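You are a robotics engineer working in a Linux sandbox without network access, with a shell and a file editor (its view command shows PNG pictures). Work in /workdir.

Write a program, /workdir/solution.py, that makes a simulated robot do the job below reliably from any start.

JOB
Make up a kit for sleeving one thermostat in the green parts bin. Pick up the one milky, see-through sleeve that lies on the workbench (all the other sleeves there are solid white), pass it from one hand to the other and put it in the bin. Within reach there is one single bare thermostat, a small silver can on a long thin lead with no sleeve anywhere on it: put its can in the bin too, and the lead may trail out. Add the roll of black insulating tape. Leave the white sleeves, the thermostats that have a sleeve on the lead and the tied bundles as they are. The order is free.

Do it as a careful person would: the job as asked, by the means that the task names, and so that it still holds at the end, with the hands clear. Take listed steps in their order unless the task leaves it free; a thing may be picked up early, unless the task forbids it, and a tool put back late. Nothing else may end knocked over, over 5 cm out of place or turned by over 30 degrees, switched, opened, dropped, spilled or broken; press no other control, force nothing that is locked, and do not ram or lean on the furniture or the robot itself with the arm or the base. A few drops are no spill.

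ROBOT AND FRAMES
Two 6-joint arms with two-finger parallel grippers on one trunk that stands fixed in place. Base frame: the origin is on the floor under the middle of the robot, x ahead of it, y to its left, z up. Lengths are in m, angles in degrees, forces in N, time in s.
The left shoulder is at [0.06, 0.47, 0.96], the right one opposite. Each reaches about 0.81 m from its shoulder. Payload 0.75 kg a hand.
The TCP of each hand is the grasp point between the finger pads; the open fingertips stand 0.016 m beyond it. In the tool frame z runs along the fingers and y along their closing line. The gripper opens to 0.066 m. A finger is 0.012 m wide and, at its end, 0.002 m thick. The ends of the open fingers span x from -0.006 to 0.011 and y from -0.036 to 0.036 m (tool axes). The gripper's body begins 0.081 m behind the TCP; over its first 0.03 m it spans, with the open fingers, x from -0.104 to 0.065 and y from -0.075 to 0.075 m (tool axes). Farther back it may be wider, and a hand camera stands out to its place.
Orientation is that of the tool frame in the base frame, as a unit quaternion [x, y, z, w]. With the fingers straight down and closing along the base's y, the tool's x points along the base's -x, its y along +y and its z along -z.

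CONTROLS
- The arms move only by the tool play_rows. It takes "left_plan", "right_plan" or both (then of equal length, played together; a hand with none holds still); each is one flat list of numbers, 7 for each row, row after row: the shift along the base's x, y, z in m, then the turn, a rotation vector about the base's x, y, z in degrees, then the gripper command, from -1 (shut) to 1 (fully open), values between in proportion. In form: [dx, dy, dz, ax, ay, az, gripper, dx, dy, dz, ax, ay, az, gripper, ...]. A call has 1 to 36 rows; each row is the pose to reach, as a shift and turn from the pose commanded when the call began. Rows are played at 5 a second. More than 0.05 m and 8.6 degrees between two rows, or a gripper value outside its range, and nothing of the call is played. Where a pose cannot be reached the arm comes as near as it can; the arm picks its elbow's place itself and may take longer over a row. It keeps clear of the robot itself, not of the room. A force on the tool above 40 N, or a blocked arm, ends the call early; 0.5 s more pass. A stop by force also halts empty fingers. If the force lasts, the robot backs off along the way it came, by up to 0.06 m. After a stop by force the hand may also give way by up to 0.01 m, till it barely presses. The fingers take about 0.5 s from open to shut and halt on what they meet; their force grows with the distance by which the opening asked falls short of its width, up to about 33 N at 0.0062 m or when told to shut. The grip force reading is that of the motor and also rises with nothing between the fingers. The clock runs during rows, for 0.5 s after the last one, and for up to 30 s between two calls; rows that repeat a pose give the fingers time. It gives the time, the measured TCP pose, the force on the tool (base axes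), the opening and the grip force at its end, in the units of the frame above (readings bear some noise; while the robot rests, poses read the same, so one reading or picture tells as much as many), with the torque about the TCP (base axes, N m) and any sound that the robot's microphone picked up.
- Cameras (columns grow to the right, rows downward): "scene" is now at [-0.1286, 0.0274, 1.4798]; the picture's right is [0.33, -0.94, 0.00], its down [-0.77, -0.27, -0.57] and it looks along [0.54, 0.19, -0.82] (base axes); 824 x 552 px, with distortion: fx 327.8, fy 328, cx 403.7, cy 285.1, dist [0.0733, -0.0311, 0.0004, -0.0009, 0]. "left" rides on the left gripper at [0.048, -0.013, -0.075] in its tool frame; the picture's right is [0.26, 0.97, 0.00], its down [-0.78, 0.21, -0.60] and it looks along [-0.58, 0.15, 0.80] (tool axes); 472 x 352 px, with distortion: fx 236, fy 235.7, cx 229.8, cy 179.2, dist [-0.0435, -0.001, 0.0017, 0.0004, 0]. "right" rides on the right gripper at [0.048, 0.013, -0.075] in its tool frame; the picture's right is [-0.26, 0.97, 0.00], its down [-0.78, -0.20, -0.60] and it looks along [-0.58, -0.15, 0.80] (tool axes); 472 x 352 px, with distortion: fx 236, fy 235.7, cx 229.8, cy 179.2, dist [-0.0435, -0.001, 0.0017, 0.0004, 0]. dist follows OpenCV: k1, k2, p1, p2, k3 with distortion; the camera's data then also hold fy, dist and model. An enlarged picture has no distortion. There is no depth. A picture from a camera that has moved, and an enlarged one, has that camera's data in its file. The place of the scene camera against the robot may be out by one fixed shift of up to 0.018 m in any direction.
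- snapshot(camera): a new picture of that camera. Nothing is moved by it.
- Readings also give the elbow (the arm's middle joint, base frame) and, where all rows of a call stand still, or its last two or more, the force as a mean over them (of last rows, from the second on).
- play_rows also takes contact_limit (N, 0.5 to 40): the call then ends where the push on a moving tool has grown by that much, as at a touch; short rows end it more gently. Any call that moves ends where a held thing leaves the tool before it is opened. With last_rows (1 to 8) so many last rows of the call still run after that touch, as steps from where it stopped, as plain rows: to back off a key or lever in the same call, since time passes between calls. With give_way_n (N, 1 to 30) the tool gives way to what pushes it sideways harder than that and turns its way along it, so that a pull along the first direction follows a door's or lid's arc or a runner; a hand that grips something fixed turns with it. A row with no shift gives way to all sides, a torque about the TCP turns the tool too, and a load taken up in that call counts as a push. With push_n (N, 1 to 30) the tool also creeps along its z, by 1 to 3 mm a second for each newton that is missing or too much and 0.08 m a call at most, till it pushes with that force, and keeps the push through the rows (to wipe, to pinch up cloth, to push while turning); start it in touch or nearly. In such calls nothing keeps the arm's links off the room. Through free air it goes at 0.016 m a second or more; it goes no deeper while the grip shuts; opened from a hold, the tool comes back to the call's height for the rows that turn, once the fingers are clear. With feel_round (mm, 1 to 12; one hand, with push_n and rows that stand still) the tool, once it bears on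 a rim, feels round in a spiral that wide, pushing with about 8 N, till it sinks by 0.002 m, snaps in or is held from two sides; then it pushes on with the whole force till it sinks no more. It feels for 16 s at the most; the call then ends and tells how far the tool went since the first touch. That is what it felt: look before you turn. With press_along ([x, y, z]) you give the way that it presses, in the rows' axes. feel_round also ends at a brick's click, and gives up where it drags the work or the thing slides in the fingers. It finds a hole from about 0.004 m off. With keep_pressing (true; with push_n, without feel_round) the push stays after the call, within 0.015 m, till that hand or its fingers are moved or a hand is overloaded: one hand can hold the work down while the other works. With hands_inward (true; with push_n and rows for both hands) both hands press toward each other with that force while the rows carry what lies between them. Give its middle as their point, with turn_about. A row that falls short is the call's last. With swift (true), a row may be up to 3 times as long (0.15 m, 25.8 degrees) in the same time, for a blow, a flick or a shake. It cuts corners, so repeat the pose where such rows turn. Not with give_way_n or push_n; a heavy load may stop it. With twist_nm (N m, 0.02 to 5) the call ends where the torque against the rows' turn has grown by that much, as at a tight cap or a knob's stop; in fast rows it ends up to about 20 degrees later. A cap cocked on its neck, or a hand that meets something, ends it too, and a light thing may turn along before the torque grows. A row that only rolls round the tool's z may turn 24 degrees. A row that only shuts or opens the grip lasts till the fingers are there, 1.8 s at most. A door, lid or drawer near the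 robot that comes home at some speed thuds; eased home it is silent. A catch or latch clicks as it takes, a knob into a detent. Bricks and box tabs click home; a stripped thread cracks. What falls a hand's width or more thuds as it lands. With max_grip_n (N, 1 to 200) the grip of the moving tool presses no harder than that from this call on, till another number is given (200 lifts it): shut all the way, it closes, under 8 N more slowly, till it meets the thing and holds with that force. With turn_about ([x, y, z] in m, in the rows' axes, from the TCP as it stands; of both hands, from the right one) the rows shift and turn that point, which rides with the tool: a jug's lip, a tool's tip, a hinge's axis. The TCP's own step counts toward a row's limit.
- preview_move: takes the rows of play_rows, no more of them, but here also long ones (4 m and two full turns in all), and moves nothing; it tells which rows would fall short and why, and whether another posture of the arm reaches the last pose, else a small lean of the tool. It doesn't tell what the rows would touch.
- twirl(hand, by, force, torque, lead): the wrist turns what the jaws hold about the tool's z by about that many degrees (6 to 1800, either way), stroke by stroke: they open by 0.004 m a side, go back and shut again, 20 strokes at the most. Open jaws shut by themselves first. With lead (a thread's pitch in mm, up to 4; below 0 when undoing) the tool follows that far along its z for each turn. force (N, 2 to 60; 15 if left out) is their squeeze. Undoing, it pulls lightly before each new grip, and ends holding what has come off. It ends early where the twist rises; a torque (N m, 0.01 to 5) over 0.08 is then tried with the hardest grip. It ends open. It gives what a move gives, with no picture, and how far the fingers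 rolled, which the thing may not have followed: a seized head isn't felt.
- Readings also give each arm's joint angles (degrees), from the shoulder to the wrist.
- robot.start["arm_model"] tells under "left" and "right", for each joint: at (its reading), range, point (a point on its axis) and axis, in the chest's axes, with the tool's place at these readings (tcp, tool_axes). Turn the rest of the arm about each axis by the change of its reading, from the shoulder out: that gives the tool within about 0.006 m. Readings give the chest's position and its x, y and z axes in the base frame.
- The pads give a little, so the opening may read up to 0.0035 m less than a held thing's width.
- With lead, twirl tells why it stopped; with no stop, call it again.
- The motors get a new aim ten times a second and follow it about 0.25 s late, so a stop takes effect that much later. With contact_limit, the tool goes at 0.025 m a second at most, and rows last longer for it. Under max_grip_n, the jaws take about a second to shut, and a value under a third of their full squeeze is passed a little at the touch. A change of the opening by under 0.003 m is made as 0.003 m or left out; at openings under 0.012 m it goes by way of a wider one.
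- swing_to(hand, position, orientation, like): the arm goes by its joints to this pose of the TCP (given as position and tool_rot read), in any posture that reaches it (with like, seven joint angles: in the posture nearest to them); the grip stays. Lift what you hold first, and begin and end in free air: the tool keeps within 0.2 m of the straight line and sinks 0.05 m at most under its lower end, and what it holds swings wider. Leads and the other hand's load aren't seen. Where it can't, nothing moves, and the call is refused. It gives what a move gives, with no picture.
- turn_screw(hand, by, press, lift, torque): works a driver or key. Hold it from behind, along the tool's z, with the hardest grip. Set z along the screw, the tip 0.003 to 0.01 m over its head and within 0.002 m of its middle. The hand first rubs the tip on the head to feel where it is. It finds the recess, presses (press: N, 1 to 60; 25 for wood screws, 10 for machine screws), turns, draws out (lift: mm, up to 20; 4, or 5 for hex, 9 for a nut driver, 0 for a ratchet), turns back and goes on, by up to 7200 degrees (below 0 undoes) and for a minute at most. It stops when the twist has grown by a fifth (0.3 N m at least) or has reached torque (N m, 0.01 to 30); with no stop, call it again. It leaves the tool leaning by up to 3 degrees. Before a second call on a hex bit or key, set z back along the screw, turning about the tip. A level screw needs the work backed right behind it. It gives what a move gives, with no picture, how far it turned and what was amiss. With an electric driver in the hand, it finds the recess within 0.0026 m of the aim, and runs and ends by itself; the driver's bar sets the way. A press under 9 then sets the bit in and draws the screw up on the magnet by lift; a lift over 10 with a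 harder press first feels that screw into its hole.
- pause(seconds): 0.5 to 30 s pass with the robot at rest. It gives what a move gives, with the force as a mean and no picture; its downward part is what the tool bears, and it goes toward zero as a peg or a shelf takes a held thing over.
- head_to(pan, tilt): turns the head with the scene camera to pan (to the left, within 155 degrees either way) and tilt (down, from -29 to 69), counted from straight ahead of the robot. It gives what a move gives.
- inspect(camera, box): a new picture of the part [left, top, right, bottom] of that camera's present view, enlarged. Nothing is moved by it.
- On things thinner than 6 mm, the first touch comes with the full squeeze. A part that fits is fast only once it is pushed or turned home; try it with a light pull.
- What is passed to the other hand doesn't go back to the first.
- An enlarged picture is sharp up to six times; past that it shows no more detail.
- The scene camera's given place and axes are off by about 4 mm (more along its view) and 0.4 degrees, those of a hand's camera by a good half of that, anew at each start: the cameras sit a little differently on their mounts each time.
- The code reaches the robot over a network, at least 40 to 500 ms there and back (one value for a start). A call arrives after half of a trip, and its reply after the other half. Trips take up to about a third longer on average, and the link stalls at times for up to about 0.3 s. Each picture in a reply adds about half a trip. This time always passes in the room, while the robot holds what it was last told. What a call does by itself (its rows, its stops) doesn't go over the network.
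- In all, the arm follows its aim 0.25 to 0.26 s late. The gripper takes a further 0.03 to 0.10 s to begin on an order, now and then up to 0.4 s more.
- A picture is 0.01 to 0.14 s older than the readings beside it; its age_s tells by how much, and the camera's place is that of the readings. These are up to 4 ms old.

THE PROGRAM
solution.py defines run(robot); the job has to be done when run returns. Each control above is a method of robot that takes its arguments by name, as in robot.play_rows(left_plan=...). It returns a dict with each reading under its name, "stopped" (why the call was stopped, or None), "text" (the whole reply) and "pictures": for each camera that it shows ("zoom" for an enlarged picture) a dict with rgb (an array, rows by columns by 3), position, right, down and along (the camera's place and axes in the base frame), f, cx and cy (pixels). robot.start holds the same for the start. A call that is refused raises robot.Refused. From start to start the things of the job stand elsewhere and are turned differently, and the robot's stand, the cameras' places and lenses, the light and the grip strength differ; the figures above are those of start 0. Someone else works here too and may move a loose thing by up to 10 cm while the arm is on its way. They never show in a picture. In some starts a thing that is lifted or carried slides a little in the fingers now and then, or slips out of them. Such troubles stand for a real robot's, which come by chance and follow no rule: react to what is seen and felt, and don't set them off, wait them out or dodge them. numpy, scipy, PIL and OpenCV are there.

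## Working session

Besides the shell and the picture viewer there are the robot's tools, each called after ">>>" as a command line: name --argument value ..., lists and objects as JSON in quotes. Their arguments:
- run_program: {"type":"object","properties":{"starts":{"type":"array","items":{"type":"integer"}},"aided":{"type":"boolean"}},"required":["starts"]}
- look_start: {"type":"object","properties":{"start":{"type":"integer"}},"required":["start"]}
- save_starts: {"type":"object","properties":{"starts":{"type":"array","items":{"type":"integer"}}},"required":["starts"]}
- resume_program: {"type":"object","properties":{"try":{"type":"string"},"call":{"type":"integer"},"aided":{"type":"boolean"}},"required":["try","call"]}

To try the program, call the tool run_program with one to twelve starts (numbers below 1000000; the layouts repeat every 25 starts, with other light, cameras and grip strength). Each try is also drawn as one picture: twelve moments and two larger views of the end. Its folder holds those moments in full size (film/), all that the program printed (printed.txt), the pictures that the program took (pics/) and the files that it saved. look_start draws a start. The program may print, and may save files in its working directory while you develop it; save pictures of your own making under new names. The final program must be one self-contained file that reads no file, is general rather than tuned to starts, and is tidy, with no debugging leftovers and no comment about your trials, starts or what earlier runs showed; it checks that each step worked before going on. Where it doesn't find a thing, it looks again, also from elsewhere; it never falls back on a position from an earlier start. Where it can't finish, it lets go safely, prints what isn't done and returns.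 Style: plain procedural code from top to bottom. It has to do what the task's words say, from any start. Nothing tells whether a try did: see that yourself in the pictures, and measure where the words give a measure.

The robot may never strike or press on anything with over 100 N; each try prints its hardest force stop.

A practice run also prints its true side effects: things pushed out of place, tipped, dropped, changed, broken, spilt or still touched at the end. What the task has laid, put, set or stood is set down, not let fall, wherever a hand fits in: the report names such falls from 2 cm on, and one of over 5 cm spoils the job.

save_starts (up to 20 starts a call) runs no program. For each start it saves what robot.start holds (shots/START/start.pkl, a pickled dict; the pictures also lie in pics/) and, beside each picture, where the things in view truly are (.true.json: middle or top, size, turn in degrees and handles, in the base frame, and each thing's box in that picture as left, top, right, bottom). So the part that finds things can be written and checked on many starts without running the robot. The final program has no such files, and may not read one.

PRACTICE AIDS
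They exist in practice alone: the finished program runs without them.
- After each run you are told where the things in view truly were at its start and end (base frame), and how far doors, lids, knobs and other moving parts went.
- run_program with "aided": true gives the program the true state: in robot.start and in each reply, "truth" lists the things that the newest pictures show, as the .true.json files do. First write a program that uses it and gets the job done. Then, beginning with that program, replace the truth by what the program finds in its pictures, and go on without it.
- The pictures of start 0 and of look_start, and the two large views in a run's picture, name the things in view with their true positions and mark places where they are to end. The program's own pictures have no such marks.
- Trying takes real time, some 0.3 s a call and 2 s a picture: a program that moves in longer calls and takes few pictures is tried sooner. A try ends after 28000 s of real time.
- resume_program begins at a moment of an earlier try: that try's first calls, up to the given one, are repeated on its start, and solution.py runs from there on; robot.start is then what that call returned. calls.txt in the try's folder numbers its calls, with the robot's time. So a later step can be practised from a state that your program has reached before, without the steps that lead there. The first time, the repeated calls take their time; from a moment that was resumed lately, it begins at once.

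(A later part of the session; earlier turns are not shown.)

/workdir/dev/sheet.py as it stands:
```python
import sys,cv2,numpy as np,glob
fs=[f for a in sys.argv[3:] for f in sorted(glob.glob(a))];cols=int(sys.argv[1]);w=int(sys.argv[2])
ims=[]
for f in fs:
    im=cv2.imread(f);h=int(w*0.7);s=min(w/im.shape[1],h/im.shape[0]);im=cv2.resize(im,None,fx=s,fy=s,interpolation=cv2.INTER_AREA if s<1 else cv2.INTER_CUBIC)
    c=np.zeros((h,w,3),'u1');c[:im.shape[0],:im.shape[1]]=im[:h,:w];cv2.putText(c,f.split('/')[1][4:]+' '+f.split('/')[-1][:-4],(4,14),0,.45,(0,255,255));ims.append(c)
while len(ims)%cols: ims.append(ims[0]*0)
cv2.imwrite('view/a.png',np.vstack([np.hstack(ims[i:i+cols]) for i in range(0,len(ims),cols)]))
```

```bash
cd /workdir && cat src/d_find.py dev/devhooks.py dev/load.py dev/t13.py dev/par.sh build.py; ls runs | tail -20; ls runs/021_start11
```

```text
# ---------------------------------------------------------------- finding the things

def circle(count):
    angles = np.linspace(0, 2 * np.pi, count, endpoint=False)
    return np.column_stack([np.cos(angles), np.sin(angles)])


def over_bin(bin_pose, point):
    return np.all(np.abs((point - bin_pose[0]) @ bin_pose[1])[:2] < [BIN_LENGTH / 2, BIN_WIDTH / 2])


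def find_tape(chart):
    """The middle of the roll's top on the bench, told by its tan core in a black ring; None if it isn't seen."""
    rgb, usable = top_view(chart["view"], BENCH + TAPE_HEIGHT)
    shade = np.log(rgb.mean(2) + 8)
    warmth = np.log((rgb[..., 0] + 8) / (rgb[..., 2] + 8))
    radius = np.hypot(*np.mgrid[-32:33, -32:33]) * CELL
    core = (np.abs(radius - TAPE_CORE + 0.0015) < 0.0015).astype(np.float32)
    roll = (np.abs(radius - TAPE_CORE - 0.006) < 0.004).astype(np.float32)
    kernel = core / core.sum() - roll / roll.sum()
    score = np.minimum(cv2.filter2D(shade, -1, kernel), 3 * cv2.filter2D(warmth, -1, kernel))
    spokes, steps = circle(48), np.arange(13, 25.1, 0.5)
    for _ in range(4):
        middle = np.array(np.unravel_index(np.argmax(score), score.shape)[::-1], float)
        cv2.circle(score, tuple(int(n) for n in middle), 15, 0, -1)
        cells = middle + steps[:, None] * spokes[:, None]
        profile = sample(blur(rgb.mean(2), 0.6), cells)
        fall = np.maximum(profile[:, :-2] - profile[:, 2:], 0) ** 4 + 1e-6
        edge = middle + (fall @ steps[1:-1] / fall.sum(1))[:, None] * spokes
        good = ((sample(usable.astype(np.float32), cells).min(1) > 0.99)
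                & (profile.max(1) > 1.5 * profile[:, -4:].mean(1)))
        if good.sum() < 24:
            continue
        fit = least_squares(lambda x: np.linalg.norm(edge[good] - x[:2], axis=1) - x[2],
                            [*middle, TAPE_CORE / CELL], loss="cauchy", f_scale=0.5)
        top = cell_place(fit.x[:2], BENCH + TAPE_HEIGHT)
        if (np.sum(np.abs(fit.fun) < 1) >= 24 and abs(fit.x[2] * CELL - TAPE_CORE) < 0.0025
                and not over_bin(chart["bin"], top)):
            return top
    return None


def cross_section(bright, cells, normals):
    """Peak brightness and width (m) of the lines at these cells, and whether bare bench flanks them."""
    profile = sample(bright, cells[:, None] + np.arange(-6, 6.1, 0.25)[:, None] * normals[:, None])
    peak = profile[:, 20:29].max(1)
    above = profile > 0.4 * peak[:, None]
    count = np.cumprod(above[:, 24:], 1).sum(1) + np.cumprod(above[:, 23::-1], 1).sum(1)
    return peak, count * CELL / 4, profile[:, [0, -1]].max(1) < 0.25 * peak


def within_reach(points):
    return np.min([np.linalg.norm((points - shoulder)[..., :2], axis=-1) for shoulder in SHOULDER.values()], 0) < 0.76


def beyond_ends(points):
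    """For both ends of a line on the bench, a patch of points (along, across) just past it."""
    patches = []
    for end, inner in ((points[0], points[4]), (points[-1], points[-5])):
        outward = unit(end - inner)
        patches.append(end + np.linspace(0.007, 0.017, 5)[:, None, None] * outward
                       + np.linspace(-0.004, 0.004, 9)[:, None] * np.cross(UP, outward))
    return np.vstack(patches)


def may_be_sleeve(chart, points):
    """Whether all that a chart shows along these points is broad enough for a sleeve, and ends with them."""
    cells = place_cell(points)
    peak, width, _ = cross_section(chart["bright"], cells, unit(np.gradient(cells, axis=0))[:, ::-1] * [1, -1])
    in_sight = sample(chart["usable"].astype(np.float32), cells) > 0.99
    amiss = in_sight & ((peak < 0.25) | (width < 0.0033))
    goes_on = sample(chart["bright"], place_cell(beyond_ends(points))).max(1).reshape(2, 5).min(1) > 0.2
    note("sleeve?", points[20], amiss.sum(), in_sight.sum(), goes_on * 1.0)  # DEV
    return amiss.sum() <= 0.3 * in_sight.sum() and not goes_on.any()


def find_sleeve(chart):
    """Points along the milky sleeve: as broad as the white ones, but dimmer, and with two free ends."""
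    cells, normals = chart["cells"], chart["normals"]
    if len(cells) < 50:
        return None
    peak, width, free = cross_section(chart["bright"], cells, normals)
    broad = free & (peak > 0.3) & (width > 0.0033) & (width < 0.007)
    if broad.sum() < 50:
        return None
    shade = sample(top_view(chart["view"], BENCH + SLEEVE_RADIUS)[0].mean(2), cells)
    shade = shade / np.percentile(shade[broad], 60)
    milky = broad & (shade < 0.87) & (peak < 1.2) & within_reach(cell_place(cells, BENCH))
    if milky.sum() < 40:
        return None
    cells, normals = np.vstack([cells[milky]] * 2), np.vstack([normals[milky], -normals[milky]])
    lengthwise = np.linspace(-0.5, 0.5, 41)[:, None] * SLEEVE_LENGTH
    bow = SLEEVE_BOW * (2 * lengthwise / SLEEVE_LENGTH) ** 2
    tangents = normals[:, ::-1] * [1, -1]
    arcs = cells[:, None] + (lengthwise * tangents[:, None] + bow * normals[:, None]) / CELL
    gaps, nearest = cKDTree(cells).query(arcs)
    dimness = 1.5 - np.median(np.tile(shade[milky], 2)[nearest], 1)
    for best in np.argsort(-dimness * np.exp(-gaps ** 2 / 8).sum(1))[:60]:
        if np.mean(gaps[best] < 2.5) < 0.6:
            continue
        local = (cells - cells[best]) @ np.column_stack([tangents[best], normals[best]]) * CELL
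        local = local[cKDTree(arcs[best]).query(cells)[0] < 4]
        slid = lengthwise + np.linspace(-0.015, 0.015, 31)[:, None, None]
        sideways = np.polyval(np.polyfit(local[:, 0], local[:, 1], 2), slid)
        curves = cells[best] + (slid * tangents[best] + sideways * normals[best]) / CELL
        cover = np.minimum(sample(chart["bright"], curves), 0.5).sum(1)
        points = cell_place(curves[np.argmax(cover)], BENCH + SLEEVE_RADIUS)
        ends_seen = sample(chart["usable"].astype(np.float32), place_cell(beyond_ends(points))).mean() > 0.45
        if ends_seen and all(may_be_sleeve(other, points) for other in (chart, *chart["others"])):
            return points
    return None


def follow(bright, tree, normals, start, heading):
    """The line cells met on the way from a start, going straight through crossings."""
    cells, path = tree.data, [start]
    while len(path) < 250:
        near = np.array(tree.query_ball_point(cells[path[-1]], 25))
        offsets = cells[near] - cells[path[-1]]
        ahead, aside = offsets @ heading, np.abs(offsets @ [heading[1], -heading[0]])
        askew = np.abs(normals[near] @ heading)
        between = sample(bright, cells[path[-1]] + np.linspace(0, 1, 12)[:, None] * offsets[:, None])
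        fits = (ahead > 2) & (aside < 1.2 + 0.3 * ahead) & (askew < 0.55) & (np.sort(between)[:, 2] > 0.15)
        if not fits.any():
            break
        path.append(near[np.argmin(np.where(fits, ahead + 3 * aside + 10 * askew, np.inf))])
        tangent = normals[path[-1], ::-1] * [1, -1]
        heading = unit(heading + 0.7 * tangent * np.sign(tangent @ heading))


def resample(points, step):
    """Points at even steps along a path."""
    way = np.concatenate([[0], np.cumsum(np.linalg.norm(np.diff(points, axis=0), axis=1))])
    return np.column_stack([np.interp(np.arange(0, way[-1] + 1e-9, step), way, column) for column in points.T])


def fit_can(view, middle, heading, leeway):
    """Fit the can's box to a picture's edges, near a middle and a level heading of its lead.

    Returns the share of the box's edges that show, its middle, and its axes (lead, across, up).
    """
    shade = np.log(blur(view["rgb"].mean(2), 0.9) + 10)
    slopes = np.dstack(np.gradient(shade)[::-1])
    signs = np.array([(a, b) for a in (-1, 1) for b in (-1, 1)])
    best = 0.0, None, None
    for size in (CAN_SIZE, CAN_SIZE[[0, 2, 1]]):
        for spread, swings in ((leeway, np.arange(-24, 25, 8)), (0.002, np.arange(-6, 7, 2))):
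            if spread == leeway:
                centre, axes = np.array([*middle[:2], BENCH + size[2] / 2]), np.column_stack([heading, np.cross(UP, heading), UP])
            steps = np.linspace(-spread, spread, 2 * int(spread / 0.0012) + 3)
            centres = centre + np.array(corners(steps, steps, [0]))
            results = []
            for turned in turn(np.outer(swings, UP)) @ axes:
                eye = (view["place"] - centre) @ turned
                ends = []
                for along in range(3):
                    others = [axis for axis in range(3) if axis != along]
                    for sign in signs[np.any(signs * eye[others] > size[others] / 2, 1)]:
                        ends.append(np.insert(np.tile(sign, (5, 1)).astype(float), along, np.linspace(-0.7, 0.7, 5), 1))
                pixels = project(view, centres[:, None, None] + (np.array(ends) * size / 2) @ turned.T)
                tangents = unit(pixels[:, :, -1:] - pixels[:, :, :1])
                slope = sample(slopes, pixels.reshape(len(centres), -1, 2)).reshape(pixels.shape)
                across = np.abs(slope[..., 0] * tangents[..., 1] - slope[..., 1] * tangents[..., 0])
                strength = np.maximum(across - np.abs(np.sum(slope * tangents, -1)), 0)
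                shares = np.mean(strength / (strength + 0.025), (1, 2))
                results.append((shares.max(), centres[shares.argmax()], turned))
            share, centre, axes = max(results, key=lambda result: result[0])
        if share > best[0]:
            best = share, centre, axes, size
    return best


def leads_with_cans(chart):
    """The thin lines that end in something of a can's size.

    Each is given by its points from that end on, the share of it that is thin, whether
    there is a sleeve on it, and the share of the can's surroundings that is taken up.
    """
    bright = chart["bright"]
    cells, normals = centre_lines(bright, chart["usable"], 1.2)
    if len(cells) == 0:
        return []
    peak, width, free = cross_section(bright, cells, normals)
    thin = free & (peak > 0.3) & (width < 0.0034)
    sleeved = free & (width > 0.0038)
    tree = cKDTree(cells)
    smooth = blur(bright, 0.8)
    marked = ((np.hypot(*np.gradient(smooth)) > 0.04) | (np.abs(smooth) > 0.15)).astype(np.float32)
    block = np.array(corners(range(8, 20, 2), (-8, -6, 6, 8), [0]), float)[:, :2]
    leads, visited = [], np.zeros(len(cells), bool)
    for seed in np.flatnonzero(thin & within_reach(cell_place(cells, BENCH))):
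        if visited[seed]:
            continue
        tangent = normals[seed, ::-1] * [1, -1]
        chain = np.concatenate([follow(bright, tree, normals, seed, -tangent)[::-1],
                                follow(bright, tree, normals, seed, tangent)[1:]])
        visited[np.concatenate(tree.query_ball_point(cells[chain], 2.5)).astype(int)] = True
        for ends in (chain[thin[chain]], chain[thin[chain]][::-1]):
            if len(ends) < 8 or np.linalg.norm(cells[ends[0]] - cells[ends[4]]) > 30:
                continue
            outward = unit(cells[ends[0]] - cells[ends[4]])
            ahead = sample(marked, cells[ends[0]] + block @ [outward, [outward[1], -outward[0]]]).mean()
            around = sample(marked, cells[ends[0]] + 12 * outward + 30 * circle(40)).mean()
            if ahead > 0.6 and around < 0.45 and within_reach(cell_place(cells[ends[0]], BENCH)):
                path = follow(bright, tree, normals, ends[0], -outward)
                leads.append((cell_place(resample(cells[path], 1.0), BENCH), thin[path].mean(),
                              np.convolve(sleeved[path], np.ones(10)).max() >= 8, around))
    return leads


def find_thermostat(chart):
    """The bare thermostat's can (middle, axes, size) and the first part of its lead; None if it isn't seen."""
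    view, best, best_score = chart["view"], None, 90.0
    others = [lead[0] for other in chart["others"] for lead, _, sleeved, _ in leads_with_cans(other) if sleeved]
    for lead, thin, sleeved, around in leads_with_cans(chart):
        if sleeved or len(lead) < 120 or thin < 0.5 or any(np.linalg.norm(lead[0] - end) < 0.02 for end in others):
            continue
        heading = unit(lead[15] - lead[0])
        start = lead[0] + (view["place"] - lead[0]) * CAN_SIZE[2] / 2 / (view["place"][2] - BENCH)
        share, *can = fit_can(view, start - 0.01 * heading, heading, 0.012)
        score = min(len(lead), 250) * thin * (share - around / 2)
        note(lead[0], 'around %.2f' % around, len(lead), 'thin %.2f share %.2f score %.0f' % (thin, share, score))  # DEV
        if share > 0.4 and score > best_score:
            best, best_score = (*can, lead), score
    return best


def line_evidence(view, points):
    """How much each point looks like part of a bright line in a hand's picture (0 to 1), and if it is in sight."""
    grey = view["rgb"].mean(2)
    ridge = blur(grey, 1.0) / (cv2.medianBlur(grey.astype(np.uint8), 31) + 5.0) - 1
    pixels = project(view, points)
    return np.clip(sample(ridge, pixels) / 0.6, 0, 1), sample(view["usable"].astype(np.float32), pixels) > 0.99


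def floor_picture(view, bin_pose):
    """The bin's floor in a hand's picture, cell by cell, as log colours against its own green; and where it shows."""
    xs, ys = (np.arange(0.005 - size / 2, size / 2 - 0.005, CELL) for size in (BIN_LENGTH, BIN_WIDTH))
    points = np.reshape(corners(xs, ys, [BIN_FLOOR + 0.003]), (len(xs), len(ys), 3))
    pixels = project(view, bin_pose[0] + points @ bin_pose[1].T)
    rgb, usable = sample(blur(view["rgb"], 0.7), pixels), sample(view["usable"].astype(np.float32), pixels) > 0.99
    green = usable & (green_share(rgb) > 0.2)
    colours = np.log(rgb + 15)
    return colours - (np.median(colours[green], 0) if green.any() else 0), usable


def new_area(before, after, breadth):
    """The area (m2) of the floor that is covered by something new and at least so broad."""
    beyond = np.maximum(after[0] - cv2.dilate(before[0], disc(7)), cv2.erode(before[0], disc(7)) - after[0])
    changed = ((beyond.max(2) > 0.2) & before[1] & after[1]).astype(np.uint8)
    changed = cv2.morphologyEx(cv2.morphologyEx(changed, cv2.MORPH_CLOSE, disc(3)), cv2.MORPH_OPEN, disc(round(breadth / CELL)))
    keep_floor(before, after, changed)  # DEV
    return changed.sum() * CELL ** 2
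import pickle, time
NOTES = open("notes.txt", "w")
VIEWS = []
def note(*items):
    def fmt(x):
        if isinstance(x, np.ndarray): return np.array2string(x, precision=3 if np.abs(x).max() < 1.0 else 1, suppress_small=True, max_line_width=200)
        if isinstance(x, (float, np.floating)): return "%.4g" % x
        return str(x)
    print(*[fmt(x) for x in items], file=NOTES, flush=True)
def keep_view(job, hand, placed):
    tool, v = placed
    ch = job["chart"]
    im = v["rgb"][..., ::-1].astype("u1").copy(); im[~v["usable"], 0] = 110
    for u in project(v, cell_place(ch["cells"][::3], BENCH + .0015)): cv2.circle(im, tuple(int(n) for n in u.round()), 0, (0, 0, 255))
    P = BIN_HULL[0] @ ch["bin"][1].T + ch["bin"][0]
    for a, b, _, _ in BIN_HULL[1]:
        for u in project(v, np.linspace(P[a], P[b], 30)): cv2.circle(im, tuple(int(n) for n in u.round()), 0, (0, 255, 255))
    VIEWS.append(hand)
    cv2.imwrite("look%02d.jpg" % len(VIEWS), im)
    pickle.dump(dict(v, rgb=cv2.imencode(".png", v["rgb"].astype("u1"))[1], usable=np.packbits(v["usable"]), tool=tool, hand=hand, bin=ch["bin"]), open("view%02d.pkl" % len(VIEWS), "wb"))
    note("   -> look%02d" % len(VIEWS), tool[0])
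def peek(job, point, name, focal=1700):
    v = zoom_on(job, np.asarray(point), focal)
    cv2.imwrite(name + ".jpg", v["rgb"][..., ::-1].astype("u1"))
def keep_raw(job, hand, name):
    VIEWS.append(hand)
    cv2.imwrite("look%02d_%s.jpg" % (len(VIEWS), name), job["robot"].snapshot(camera=hand)["pictures"][hand]["rgb"][..., ::-1])

def keep_floor(before, after, changed):
    VIEWS.append("floor")
    ims = [np.clip(np.exp(p[0]) * [60, 120, 60] * p[1][..., None], 0, 255)[::-1, ::-1, ::-1] for p in (before, after)]
    ims.append(np.dstack([changed[::-1, ::-1] * 255.] * 3))
    cv2.imwrite("look%02d_floor.jpg" % len(VIEWS), np.hstack(ims).astype("u1"))

def keep_chart(job):
    VIEWS.append("chart")
    ch = job["chart"]
    cv2.imwrite("look%02d_chart.jpg" % len(VIEWS), np.clip(top_view(ch["view"], BENCH)[0][200:, 100:750, ::-1], 0, 255).astype("u1"))
    v = ch["view"]
    pickle.dump(dict(v, rgb=cv2.imencode(".png", np.clip(v["rgb"] * 200, 0, 65535).astype("u2") >> 7 << 7)[1], lift=ch["lift"], usable=np.packbits(v["usable"]), errors={h: job[h]["error"] for h in SIDE}), open("chart%02d.pkl" % len(VIEWS), "wb"))
    note("chart -> %02d" % len(VIEWS), ch["bin"][0], turn_vector(ch["bin"][1])[2], ch["lift"])
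import glob,pickle,time,json,sys,os
for f in sorted(glob.glob('/workdir/src/[a-y]_*.py')): exec(compile(open(f).read(),f,'exec'))
np.set_printoptions(precision=3,suppress=True,linewidth=200)
def note(*a): print(*[np.round(x,3) if isinstance(x,(float,np.ndarray,np.floating)) else x for x in a])
def fake_job(f):
    D=pickle.load(open(f,'rb'))
    ch=make_chart(stitch([as_view(p) for p in D['tiles']]))
    off=ch['bin'][0]-D['b']-[.58,-.02,.78]
    job={'chart':ch,'reading':{'left_opening':0.,'right_opening':0.}}
    for h in SIDE: job[h]={'error':np.r_[np.zeros(6),off,np.zeros(3)],'load':np.zeros((0,3))}
    return job
LOGS=['runs/006_start0/log.pkl']+['runs/007_start%d/log.pkl'%n for n in (10,14,11,3)]

def load_view(f):
    v=pickle.load(open(f,'rb')); rgb=cv2.imdecode(v['rgb'],-1)
    v['rgb']=rgb.astype(np.float32)/(200 if rgb.dtype==np.uint16 else 1)
    v['usable']=np.unpackbits(v['usable'])[:rgb.shape[0]*rgb.shape[1]].reshape(rgb.shape[:2])>0
    return v
def load_chart(f):
    v=load_view(f); return make_chart(dict(v,place=v['place']-v['lift']*UP),v['lift'])
def keep_floor(*a): pass
# offline: plan all three placings on the charts of a run
exec(open('dev/load.py').read())
exec(open('src/z_run.py').read())
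import re
_note=note
def note(*a):
    if a and isinstance(a[0],str) and a[0] in('placing',): _note(*a)
def mk(f):
    v=load_view(f); job={'chart':load_chart(f),'contents':[],'reading':{'left_opening':0.,'right_opening':0.},'passed':False}
    for h in SIDE: job[h]={'error':v['errors'][h],'load':None}
    return job
def take(job,hand,grasp,opening,points,still_there,press=0.0,dangles=False):
    job[hand].update(load=make_load(points,grasp,dangles),joints=joints_for(job,hand,*grasp)); job['reading'][hand+'_opening']=0.015 if opening==TAPE_OPENING else 0.002
    return True
def lifted(*a): return True
def lay_down(*a): print('draw')
def pass_over(job):
    poses=plan_pass(job,job['left']['load']['points'])
    sl=load_points(job['left']['load'],poses['left'])
    job['right'].update(load=make_load(sl,poses['right']),joints=joints_for(job,'right',*poses['right'])); job['reading']['right_opening']=0.002
    return True
def set_down(job,hand,size,height,give=0.0):
    arm=job[hand]
    plan=plan_placing(job,hand,arm['load'],opening_of(job,hand),arm['joints'],give)
    if plan:
        pts=load_points(arm['load'],plan[0]); job['contents'].append((in_bin_frame(job,pts).mean(0)[:2],size,height))
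        print('    at',in_bin_frame(job,pts).mean(0)*1000,'closing tilt %.0f'%np.degrees(np.arcsin(abs(plan[0][1][2,1]))))
    return bool(plan)
for run in sys.argv[1:]:
    print('==',run)
    fs=sorted(glob.glob(run+'/chart*.pkl')); contents=[]
    for f,name in ((fs[1],'tape'),(fs[1],'milky sleeve'),(fs[-1],'bare thermostat')):
        job=mk(f); job['contents']=contents
        found=KIT[name][0](job['chart'] if name!='tape' else load_chart(fs[0]))
        for g in fs[::-1]:
            if found is None: job['chart']=load_chart(g); found=KIT[name][0](job['chart'])
        if name=='tape': job['chart']=load_chart(fs[0])
        print(name); KIT[name][1](job,found)
#!/bin/bash
# par.sh script args...: one process per argument
s=$1; shift
for a in "$@"; do OMP_NUM_THREADS=1 python3 $s $a > /tmp/par_$(basename $a).txt 2>&1 & done; wait
for a in "$@"; do cat /tmp/par_$(basename $a).txt; done
import glob,sys,re
final='final' in sys.argv
parts=[open(f).read() for f in sorted(glob.glob('src/[a-y]_*.py'))]
main=[a for a in sys.argv[1:] if a.endswith('.py')] or ['src/z_run.py']
text=''.join(parts)+('' if final else '\n\n'+open('dev/devhooks.py').read())+open(main[0]).read()
if final: text=''.join(l for l in text.splitlines(True) if '# DEV' not in l)
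open('solution.py','w').write(text)
compile(text,'solution.py','exec'); print(len(text.splitlines()),'lines')
020_start11
020_start12
020_start13
020_start16
020_start17
020_start18
020_start19
020_start20
020_start21
020_start9
021_start11
021_start13
021_start21
021_start22
021_start23
021_start24
021_start25
021_start26
021_start27
021_start43
calls.txt
chart01.pkl
chart14.pkl
chart28.pkl
chart35.pkl
film
film.png
look01_chart.jpg
look02.jpg
look03.jpg
look04.jpg
look05.jpg
look06.jpg
look07.jpg
look08.jpg
look09_at_grasp.jpg
look10.jpg
look11.jpg
look12_in_bin.jpg
look13_out.jpg
look14_chart.jpg
look15.jpg
look16_floor.jpg
look17_floor.jpg
look18.jpg
look19.jpg
look20_at_grasp.jpg
look21.jpg
look22.jpg
look23_pass.jpg
look24.jpg
look25.jpg
look26_in_bin.jpg
look27_out.jpg
look28_chart.jpg
look29.jpg
look30_floor.jpg
look31_floor.jpg
look32.jpg
look33.jpg
look34_at_grasp.jpg
look35_chart.jpg
look36.jpg
look37.jpg
look38_at_grasp.jpg
look39.jpg
look40.jpg
look41_in_bin.jpg
look42_out.jpg
look43.jpg
look44_floor.jpg
look45_floor.jpg
look46.jpg
look47.jpg
look48.jpg
look49.jpg
look50.jpg
look51.jpg
look52.jpg
look53.jpg
look54.jpg
look55.jpg
notes.txt
pics
printed.txt
solution.py
view02.pkl
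view03.pkl
view04.pkl
view05.pkl
view06.pkl
view07.pkl
view08.pkl
view10.pkl
view11.pkl
view15.pkl
view18.pkl
view19.pkl
view21.pkl
view22.pkl
view24.pkl
view25.pkl
view29.pkl
view32.pkl
view33.pkl
view36.pkl
view37.pkl
view39.pkl
view40.pkl
view43.pkl
view46.pkl
view47.pkl
view48.pkl
view49.pkl
view50.pkl
view51.pkl
view52.pkl
view53.pkl
view54.pkl
view55.pkl
```

```bash
cd /workdir && cat runs/021_start11/notes.txt | tail -120 | cut -c1-220; python3 dev/sheet.py 3 1500 runs/021_start11/look3[4-9]*.jpg runs/021_start11/look4[0-4]*.jpg
```

```text
grip left 317.2 0.012 0.012 0 None
move left 321.7 [-0.7 -1.4 -3.5] [0.452 0.099 0.181] 0.012 False F 31
move left 329.5 [-1.1  0.9  3.7] [-0.    -0.    -0.115] 0.012 False F 12
grip right 340.1 0.066 0.0656 0.1 None
travel right 0 0.018
move right 345.8 [-0.1 -0.6  1.2] [ 0.198 -0.024  0.115] 0.0656 False F 29
look right True [ 0.069 -0.108 -0.307] [-0.053 -0.094 -0.144] [2.5 2.3 1.3] 30/227 86/86
   -> look43 [ 0.5 -0.1  1. ]
area 0 True
===== bare thermostat 2 345.8
[0.457 0.082 0.78 ] around 0.03 481 thin 0.98 share 0.71 score 171
grasp left [ 0 -8  0] 0.001693 0 0
move right 351.5 [-0.8  0.8 -0.4] [-0.344  0.115 -0.344] 0.0656 False F 14
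grip left 353 0.024 0.024 0.1 None
travel left 0 0.018
move left 360.3 [0.8 0.8 1.3] [-0.126  0.066  0.116] 0.024 False F 27
look left True [ 1.9 -1.5  1.6] [-0.249 -0.509 -0.249] [1.3 1.2 1.6] 524/591 111/111
   -> look46 [0.497 0.069 0.881]
lead evidence 20 [0. 0. 0. 0. 0. 0. 0. 0. 0. 0. 0. 0. 0. 0. 0. 0. 0. 0. 0. 0.]
move left 367.5 [-1.6 -0.1 -0.1] [ 0.115  0.229 -0.344] 0.024 False F 12
[0.457 0.082 0.78 ] around 0.03 481 thin 0.98 share 0.71 score 171
===== bare thermostat 3 376.4
[0.457 0.082 0.78 ] around 0.03 481 thin 0.98 share 0.71 score 171
grasp left [ 0 -8  0] 0.001696 0 0
grip left 380.8 0.024 0.024 0.1 None
travel left 0 0.018
move left 388.1 [ 0.688 -0.762  0.494] [-0.175 -0.141  0.238] 0.024 False F 22
look left True [ 0.014  0.078 -0.085] [-0.132 -0.001  0.03 ] [1.2 1.1 1.7] 517/571 112/112
   -> look47 [0.495 0.069 0.879]
lead evidence 20 [0. 0. 0. 0. 0. 0. 0. 0. 0. 0. 0. 0. 0. 0. 0. 0. 0. 0. 0. 0.]
move left 395.3 [-0.6  2.2  0.2] [ 0.229 -0.    -0.115] 0.024 False F 11
[0.457 0.082 0.78 ] around 0.03 481 thin 0.98 share 0.71 score 171
===== bare thermostat 4 404.4
[0.457 0.082 0.78 ] around 0.03 481 thin 0.98 share 0.71 score 171
grasp left [ 0 -8  0] 0.001696 0 0
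grip left 408.9 0.024 0.024 0.1 None
travel left 0 0.018
move left 416.2 [ 0.5 -1.7  1. ] [-0.19   0.165  0.007] 0.024 False F 27
look left True [-0.082  0.292  0.122] [-0.022 -0.038 -0.011] [1.2 1.1 1.7] 507/568 113/113
   -> look48 [0.494 0.068 0.879]
lead evidence 20 [0. 0. 0. 0. 0. 0. 0. 0. 0. 0. 0. 0. 0. 0. 0. 0. 0. 0. 0. 0.]
move left 423.5 [ 1.2  0.4 -2.6] [-0.    -0.229 -0.115] 0.024 False F 13
[0.457 0.082 0.78 ] around 0.03 481 thin 0.98 share 0.71 score 171
===== bare thermostat 5 432.4
[0.457 0.082 0.78 ] around 0.03 481 thin 0.98 share 0.71 score 171
grasp left [ 0 -8  0] 0.001697 0 0
grip left 437.1 0.024 0.024 0.1 None
travel left 0 0.018
move left 444.4 [-0.4 -0.4  3. ] [-0.045 -0.034  0.381] 0.024 False F 25
look left True [-0.01   0.    -0.028] [-0.022 -0.054 -0.011] [1.2 1.1 1.8] 533/585 112/112
   -> look49 [0.494 0.069 0.881]
lead evidence 20 [0. 0. 0. 0. 0. 0. 0. 0. 0. 0. 0. 0. 0. 0. 0. 0. 0. 0. 0. 0.]
move left 451.7 [-0.5  0.8 -1.3] [ 0.344 -0.    -0.458] 0.024 False F 13
[0.457 0.082 0.78 ] around 0.03 481 thin 0.98 share 0.71 score 171
===== bare thermostat 0 460.5
[0.457 0.082 0.78 ] around 0.03 481 thin 0.98 share 0.71 score 171
grasp left [ 0 -8  0] 0.001697 0 0
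grip left 465 0.024 0.024 0.1 None
travel left 0 0.018
move left 472.3 [ 0.2 -1.3  0.7] [-0.234  0.071 -0.003] 0.024 False F 27
look left True [ 0.103  0.152 -0.024] [-0.016 -0.03  -0.022] [1.3 1.1 1.8] 478/526 114/114
   -> look50 [0.494 0.068 0.879]
lead evidence 20 [0. 0. 0. 0. 0. 0. 0. 0. 0. 0. 0. 0. 0. 0. 0. 0. 0. 0. 0. 0.]
move left 479.6 [ 0.1  0.4 -2.3] [-0.    -0.115 -0.115] 0.024 False F 12
[0.457 0.082 0.78 ] around 0.03 481 thin 0.98 share 0.71 score 171
===== bare thermostat 1 488.4
[0.457 0.082 0.78 ] around 0.03 481 thin 0.98 share 0.71 score 171
grasp left [ 0 -8  0] 0.001697 0 0
grip left 492.9 0.024 0.024 0.1 None
travel left 0 0.018
move left 500.1 [0.339 0.052 0.876] [-0.185 -0.088  0.243] 0.024 False F 25
look left True [ 0.022 -0.129 -0.006] [-0.029 -0.023 -0.008] [1.2 1.1 1.8] 508/534 112/112
   -> look51 [0.494 0.07  0.879]
lead evidence 20 [0. 0. 0. 0. 0. 0. 0. 0. 0. 0. 0. 0. 0. 0. 0. 0. 0. 0. 0. 0.]
move left 507.4 [-1.7 -1.3 -1. ] [ 0.344  0.344 -0.344] 0.024 False F 11
[0.457 0.082 0.78 ] around 0.03 481 thin 0.98 share 0.71 score 171
===== bare thermostat 2 516.4
[0.457 0.082 0.78 ] around 0.03 481 thin 0.98 share 0.71 score 171
grasp left [ 0 -8  0] 0.001698 0 0
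grip left 520.8 0.024 0.024 0.1 None
travel left 0 0.018
move left 528.1 [ 0.6 -0.2  3.2] [-0.149 -0.251  0.357] 0.024 False F 20
look left True [-0.084  0.037  0.029] [ 0.004  0.02  -0.001] [1.2 1.1 1.8] 529/556 111/111
   -> look52 [0.494 0.069 0.881]
lead evidence 20 [0. 0. 0. 0. 0. 0. 0. 0. 0. 0. 0. 0. 0. 0. 0. 0. 0. 0. 0. 0.]
move left 535.3 [-0.5  1.  -2.1] [ 0.229  0.115 -0.229] 0.024 False F 11
[0.457 0.082 0.78 ] around 0.03 481 thin 0.98 share 0.71 score 171
===== bare thermostat 3 544.2
[0.457 0.082 0.78 ] around 0.03 481 thin 0.98 share 0.71 score 171
grasp left [ 0 -8  0] 0.001698 0 0
grip left 548.6 0.024 0.024 0.1 None
travel left 0 0.018
move left 555.9 [ 1.2 -3.2  1.7] [-0.398 -0.265  0.349] 0.024 False F 29
look left True [ 0.015  0.152 -0.053] [0.023 0.013 0.048] [1.3 1.2 1.8] 522/576 113/113
   -> look53 [0.495 0.067 0.88 ]
lead evidence 20 [0. 0. 0. 0. 0. 0. 0. 0. 0. 0. 0. 0. 0. 0. 0. 0. 0. 0. 0. 0.]
move left 563.1 [ 1.1  2.4 -1.7] [ 0.229  0.229 -0.229] 0.024 False F 11
[0.457 0.082 0.78 ] around 0.03 481 thin 0.98 share 0.71 score 171
===== bare thermostat 4 572
[0.457 0.082 0.78 ] around 0.03 481 thin 0.98 share 0.71 score 171
grasp left [ 0 -8  0] 0.001697 0 0
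grip left 576.3 0.024 0.024 0 None
travel left 0 0.018
move left 583.6 [-0.108  0.112  0.948] [-0.137  0.021  0.061] 0.024 False F 26
look left True [ 0.078 -0.045 -0.066] [-0.005 -0.014 -0.023] [1.2 1.1 1.8] 522/572 113/113
   -> look54 [0.494 0.07  0.879]
lead evidence 20 [0. 0. 0. 0. 0. 0. 0. 0. 0. 0. 0. 0. 0. 0. 0. 0. 0. 0. 0. 0.]
move left 590.8 [ 0.2  0.6 -0.1] [ 0.115  0.229 -0.115] 0.024 False F 12
[0.457 0.082 0.78 ] around 0.03 481 thin 0.98 share 0.71 score 171
===== bare thermostat 5 599.6
[0.457 0.082 0.78 ] around 0.03 481 thin 0.98 share 0.71 score 171
grasp left [ 0 -8  0] 0.001697 0 0
grip left 604 0.024 0.024 0.1 None
travel left 0 0.018
move left 611.3 [-1.2  1.   1.7] [-0.265 -0.308  0.271] 0.024 False F 25
look left True [-0.211 -0.114  0.055] [ 0.008 -0.012 -0.032] [1.2 1.1 1.8] 526/577 110/110
   -> look55 [0.492 0.07  0.88 ]
lead evidence 20 [0. 0. 0. 0. 0. 0. 0. 0. 0. 0. 0. 0. 0. 0. 0. 0. 0. 0. 0. 0.]
move left 618.5 [ 0.1  0.1 -2.1] [ 0.229  0.115 -0.344] 0.024 False F 12
[0.457 0.082 0.78 ] around 0.03 481 thin 0.98 share 0.71 score 171
```

View /workdir/view/a.png

```text
read_image /workdir/view/a.png failed: ret.returncode=1, ret.stderr=b'convert: the picture is 4500x4200 pixels; each side may be at most 4096\n'
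```

```bash
cd /workdir && cat dev/sheet.py; grep -n "bare thermostat 1" -A45 runs/021_start11/notes.txt | head -60 | cut -c1-220; python3 dev/sheet.py 3 500 runs/021_start11/look3[4-9]*.jpg runs/021_start11/look4[0-4]*.jpg
```

```text
import sys,cv2,numpy as np,glob
fs=[f for a in sys.argv[3:] for f in sorted(glob.glob(a))];cols=int(sys.argv[1]);w=int(sys.argv[2])
ims=[]
for f in fs:
    im=cv2.imread(f);h=int(w*0.7);s=min(w/im.shape[1],h/im.shape[0]);im=cv2.resize(im,None,fx=s,fy=s,interpolation=cv2.INTER_AREA if s<1 else cv2.INTER_CUBIC)
    c=np.zeros((h,w,3),'u1');c[:im.shape[0],:im.shape[1]]=im[:h,:w];cv2.putText(c,f.split('/')[1][4:]+' '+f.split('/')[-1][:-4],(4,14),0,.45,(0,255,255));ims.append(c)
while len(ims)%cols: ims.append(ims[0]*0)
cv2.imwrite('view/a.png',np.vstack([np.hstack(ims[i:i+cols]) for i in range(0,len(ims),cols)]))
157:===== bare thermostat 1 275.2
158-[0.457 0.082 0.78 ] around 0.03 481 thin 0.98 share 0.71 score 171
159-grasp left [ 0 -8  0] 0.001708 0 0
160-grip left 279.9 0.024 0.0238 0.1 None
161-travel left 0 0.018
162-move left 287.2 [ 0.7 -1.3  1.9] [-0.347 -0.351  0.113] 0.0238 False F 28
163-look left True [-0.7  1.1  1.7] [ 0.617 -0.586 -0.116] [1.2 1.1 1.4] 616/719 128/128
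164-   -> look36 [0.494 0.069 0.882]
165-lead evidence 20 [0.9 0.9 0.8 0.9 0.9 0.9 0.9 0.9 0.9 0.9 0.9 1.  1.  0.9 1.  0.9 0.9 0.9 0.9 0.9]
166-travel left 0 0.018
167-move left 289.4 [ 1.4 -0.9  2.8] [-0.423 -0.802 -0.227] 0.0238 False F 5
168-look left True [-0.577 -0.152  0.298] [-0.045 -0.031  0.205] [1.2 0.9 1.5] 391/473 107/107
169-   -> look37 [0.499 0.065 0.842]
170-lead evidence 20 [1.  1.  1.  1.  1.  1.  1.  0.9 0.8 0.7 0.8 0.9 0.8 0.9 0.9 0.9 1.  0.9 1.  1. ]
171-move left 292.4 [-1.3  0.9  0.9] [ 0.215  0.175 -0.179] 0.0238 True F 27
172-grip left 294.2 0 0 25.4 None
173-move left 297.1 [ 0.4  2.6 -0.8] [0.133 0.052 0.146] 0 False F 23
174-can seen 0.0653 [-1. -1.  0.]
175-placing left 0.02678 [-83.2 -11.5  84.9  42.8 -34.8 -79.3] low 15 mean 23
176-travel left 0.2 0.018
177-move left 308.1 [-3.1  0.8 -6.1] [0.308 0.232 0.057] 0 False F 28
178-look left True [ 0.6  2.3 -2.6] [0.612 0.357 0.301] [1.9 2.5 1.8] 4/162 214/214
179-   -> look39 [ 0.429 -0.094  0.997]
180-travel left 0 0.018
181-move left 310.5 [0.8 0.5 2.3] [-0.147  0.301  0.214] 0 False F 27
182-look left True [-0.823  0.129 -0.521] [0.054 0.148 0.017] [1.3 2.8 1.8] 0/38 315/315
183-   -> look40 [ 0.492 -0.096  0.993]
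184-move left 315.5 [1.7 0.1 2.2] [-0.185 -0.059  0.397] 0 True F 16
185-grip left 317.2 0.012 0.012 0 None
186-move left 321.7 [-0.7 -1.4 -3.5] [0.452 0.099 0.181] 0.012 False F 31
187-move left 329.5 [-1.1  0.9  3.7] [-0.    -0.    -0.115] 0.012 False F 12
188-grip right 340.1 0.066 0.0656 0.1 None
189-travel right 0 0.018
190-move right 345.8 [-0.1 -0.6  1.2] [ 0.198 -0.024  0.115] 0.0656 False F 29
191-look right True [ 0.069 -0.108 -0.307] [-0.053 -0.094 -0.144] [2.5 2.3 1.3] 30/227 86/86
192-   -> look43 [ 0.5 -0.1  1. ]
193-area 0 True
194-===== bare thermostat 2 345.8
195-[0.457 0.082 0.78 ] around 0.03 481 thin 0.98 share 0.71 score 171
196-grasp left [ 0 -8  0] 0.001693 0 0
197-move right 351.5 [-0.8  0.8 -0.4] [-0.344  0.115 -0.344] 0.0656 False F 14
198-grip left 353 0.024 0.024 0.1 None
199-travel left 0 0.018
200-move left 360.3 [0.8 0.8 1.3] [-0.126  0.066  0.116] 0.024 False F 27
201-look left True [ 1.9 -1.5  1.6] [-0.249 -0.509 -0.249] [1.3 1.2 1.6] 524/591 111/111
202-   -> look46 [0.497 0.069 0.881]
--
250:===== bare thermostat 1 488.4
251-[0.457 0.082 0.78 ] around 0.03 481 thin 0.98 share 0.71 score 171
252-grasp left [ 0 -8  0] 0.001697 0 0
253-grip left 492.9 0.024 0.024 0.1 None
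254-travel left 0 0.018
255-move left 500.1 [0.339 0.052 0.876] [-0.185 -0.088  0.243] 0.024 False F 25
256-look left True [ 0.022 -0.129 -0.006] [-0.029 -0.023 -0.008] [1.2 1.1 1.8] 508/534 112/112
257-   -> look51 [0.494 0.07  0.879]
258-lead evidence 20 [0. 0. 0. 0. 0. 0. 0. 0. 0. 0. 0. 0. 0. 0. 0. 0. 0. 0. 0. 0.]
259-move left 507.4 [-1.7 -1.3 -1. ] [ 0.344  0.344 -0.344] 0.024 False F 11
260-[0.457 0.082 0.78 ] around 0.03 481 thin 0.98 share 0.71 score 171
261-===== bare thermostat 2 516.4
262-[0.457 0.082 0.78 ] around 0.03 481 thin 0.98 share 0.71 score 171
```

View /workdir/view/a.png

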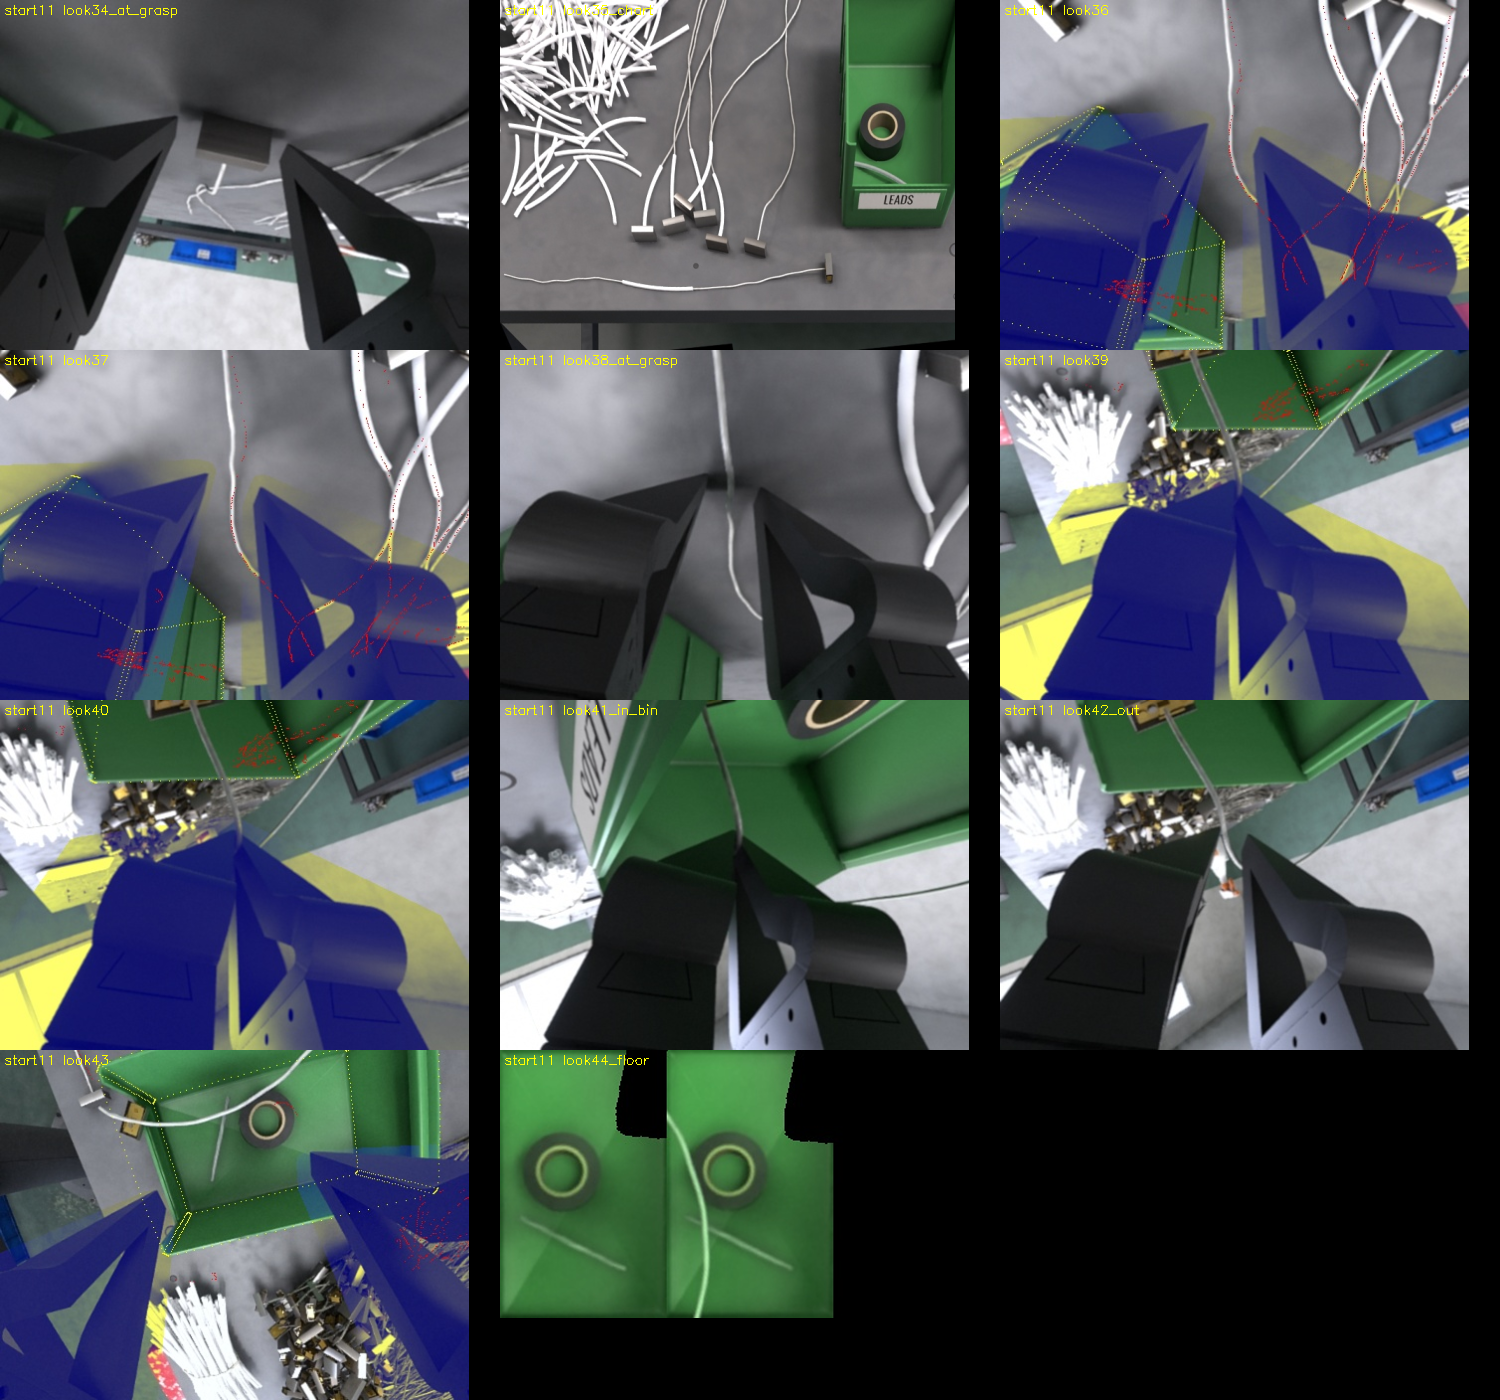

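```bash
cd /workdir && for r in runs/02[01]_start*; do echo "$r $(grep 'chart ->' $r/notes.txt | tail -1 | cut -c1-45)"; grep -A1 "can seen" $r/notes.txt | grep placing | cut -c1-100; grep -B1 -A0 "placing right" $r/notes.txt | grep "placing right" | tail -1| cut -c1-100; done; cat runs/021_start11/printed.txt | tail -5
```

```text
runs/020_start11 chart -> 40 [ 0.591 -0.11   0.78 ] 0.2135 0.0
placing left 0.02505 [-83.  -13.6  85.   43.1 -34.9 -79.3] low 13 mean 21
placing right 0.01973 [ -60.5  -33.3   28.5    3.2  -17.8 -106.3] low -1 mean 19
runs/020_start12 chart -> 38 [ 0.59  -0.031  0.78 ] -0.3711 0.
placing left 0.0171 [-70.8 -18.8  83.4  28.6 -24.9 -60.3] low 9 mean 17
placing right 0.02922 [-73.7   9.3  76.3  38.9  -4.2   2.1] low -7 mean 40
runs/020_start13 chart -> 60 [ 0.578 -0.015  0.78 ] -0.4353 -0
placing left 0.01707 [-61.7 -33.8  82.4  26.2 -26.9 -55.6] low 9 mean 17
placing right 0.02038 [-44.6  39.2  54.1  22.6  16.6  96.9] low -7 mean 27
runs/020_start16 chart -> 38 [ 0.568 -0.063  0.78 ] -0.3694 0.
placing left 0.007926 [-61.8 -30.9  70.   34.2 -31.5 -61.6] low -4 mean 4
placing right 0.01645 [-64.5  30.3  50.6   9.1   9.3  96.9] low -7 mean 24
runs/020_start17 chart -> 38 [0.635 0.003 0.78 ] -0.1898 -0.00
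placing left 0.0172 [-62.  -33.3  81.8  34.  -31.2 -60.5] low 9 mean 17
placing right 0.02454 [-52.9   4.9  68.8  34.1  10.5  49.4] low -7 mean 35
runs/020_start18 chart -> 40 [ 0.53  -0.016  0.78 ] 0.2662 0.0
placing left 0.004795 [  1.7 -36.7  61.9  33.  -15.4 -85.1] low -5 mean 3
placing right 0.0172 [-27.   35.   51.   13.7  12.6 100.3] low -7 mean 25
runs/020_start19 chart -> 39 [ 0.591 -0.011  0.78 ] -0.91 -0.0
placing left 0.01702 [-61.8 -40.2  78.7  23.1 -29.5 -58.6] low 9 mean 17
placing right 0.02578 [ 7.1 13.6 59.8 41.7  8.6 63.4] low -7 mean 30
runs/020_start20 chart -> 38 [ 0.599 -0.06   0.78 ] -0.2883 0.
placing left 0.01746 [-66.8 -10.6  80.5  36.6 -20.5 -60.4] low 9 mean 17
placing right 0.01899 [-20.8  40.1  54.9  20.9  16.1  93.1] low -7 mean 27
runs/020_start21 chart -> 38 [ 0.596 -0.032  0.78 ] -0.8367 0.
placing left 0.007593 [-58.    4.2  63.3  34.1  -9.4 -59.6] low -5 mean 3
placing right 0.01895 [-46.9  36.6  43.9  22.7  15.4 115.2] low -5 mean 21
runs/020_start9 chart -> 38 [ 0.597 -0.021  0.78 ] -0.1599 0.
placing left 0.01701 [-68.8 -26.3  79.9  26.8 -24.1 -59.4] low 9 mean 17
placing right 0.02258 [-46.9  35.9  45.7  24.5  15.4 118.4] low 0 mean 24
runs/021_start11 chart -> 35 [ 0.591 -0.11   0.78 ] 0.2169 0.0
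placing left 0.02678 [-83.2 -11.5  84.9  42.8 -34.8 -79.3] low 15 mean 23
placing right 0.01238 [ -67.4  -15.    47.5    1.7   -6.  -113.8] low -7 mean 23
runs/021_start13 chart -> 43 [ 0.579 -0.015  0.78 ] -0.3759 -0
placing left 0.01702 [-72.1 -20.3  81.5  30.3 -21.4 -64.8] low 9 mean 17
placing right 0.01994 [-57.2  35.6  45.1  16.2  17.2 128. ] low -4 mean 22
runs/021_start21 chart -> 38 [ 0.526 -0.079  0.78 ] -1.021 0.0
placing left 0.01718 [-63.  -39.1  83.1  17.3 -28.5 -56.3] low 9 mean 17
placing right 0.01613 [ -6.5  28.2  49.    7.8   8.1 102. ] low -7 mean 23
runs/021_start22 chart -> 43 [ 0.581 -0.03   0.78 ] -0.4156 -0
placing left 0.01703 [-64.6 -30.2  79.5  26.5 -24.8 -60.6] low 9 mean 17
placing right 0.02233 [ 1.1 40.2 56.5 33.4 19.4 86.9] low -7 mean 28
runs/021_start23 chart -> 45 [ 0.527 -0.078  0.78 ] 0.07059 -0
placing left 0.007315 [-60.7   8.   64.9  33.2  -9.6 -58.8] low -5 mean 3
placing right 0.01641 [ -9.8  28.8  48.2   6.7   7.6 103. ] low -7 mean 23
runs/021_start24 chart -> 43 [ 0.581 -0.026  0.78 ] -0.0976 0.
placing left 0.01706 [-59.7 -37.2  79.9  24.4 -25.8 -58. ] low 9 mean 17
placing right 0.0207 [-52.3  38.8  47.7  20.4  17.2 116.5] low -4 mean 24
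runs/021_start25 chart -> 43 [ 0.582 -0.018  0.78 ] 0.2355 0.0
placing left 0.01706 [-66.2 -29.   78.6  27.5 -26.  -59.8] low 9 mean 17
placing right 0.01875 [-52.4  36.8  44.5  21.7  14.9 113.8] low -6 mean 21
runs/021_start26 chart -> 43 [ 0.598 -0.024  0.78 ] -0.1253 0.
placing left 0.01703 [-61.9 -39.2  81.3  26.1 -30.3 -56.5] low 9 mean 17
placing right 0.02382 [-63.4  -3.1  60.4  18.8   6.7  47.7] low -7 mean 30
runs/021_start27 chart -> 43 [0.578 0.034 0.78 ] 0.6498 0.0037
placing left 0.00547 [-58.8  10.1  63.7  28.4  -3.7 -49.1] low -5 mean 3
placing right 0.02879 [-73.5  -7.5  77.2  39.9   5.1   4.9] low -7 mean 40
runs/021_start43 chart -> 43 [ 0.589 -0.005  0.78 ] 0.1545 0.0
placing left 0.01701 [-67.6 -32.9  81.8  24.4 -24.8 -56.7] low 9 mean 17
placing right 0.02311 [-55.8  37.4  47.9  18.   18.9 128.7] low -0 mean 26
tape 1 126 | eeve 1 233 | Not done: the bare thermostat isn't known to be in the bin.
```

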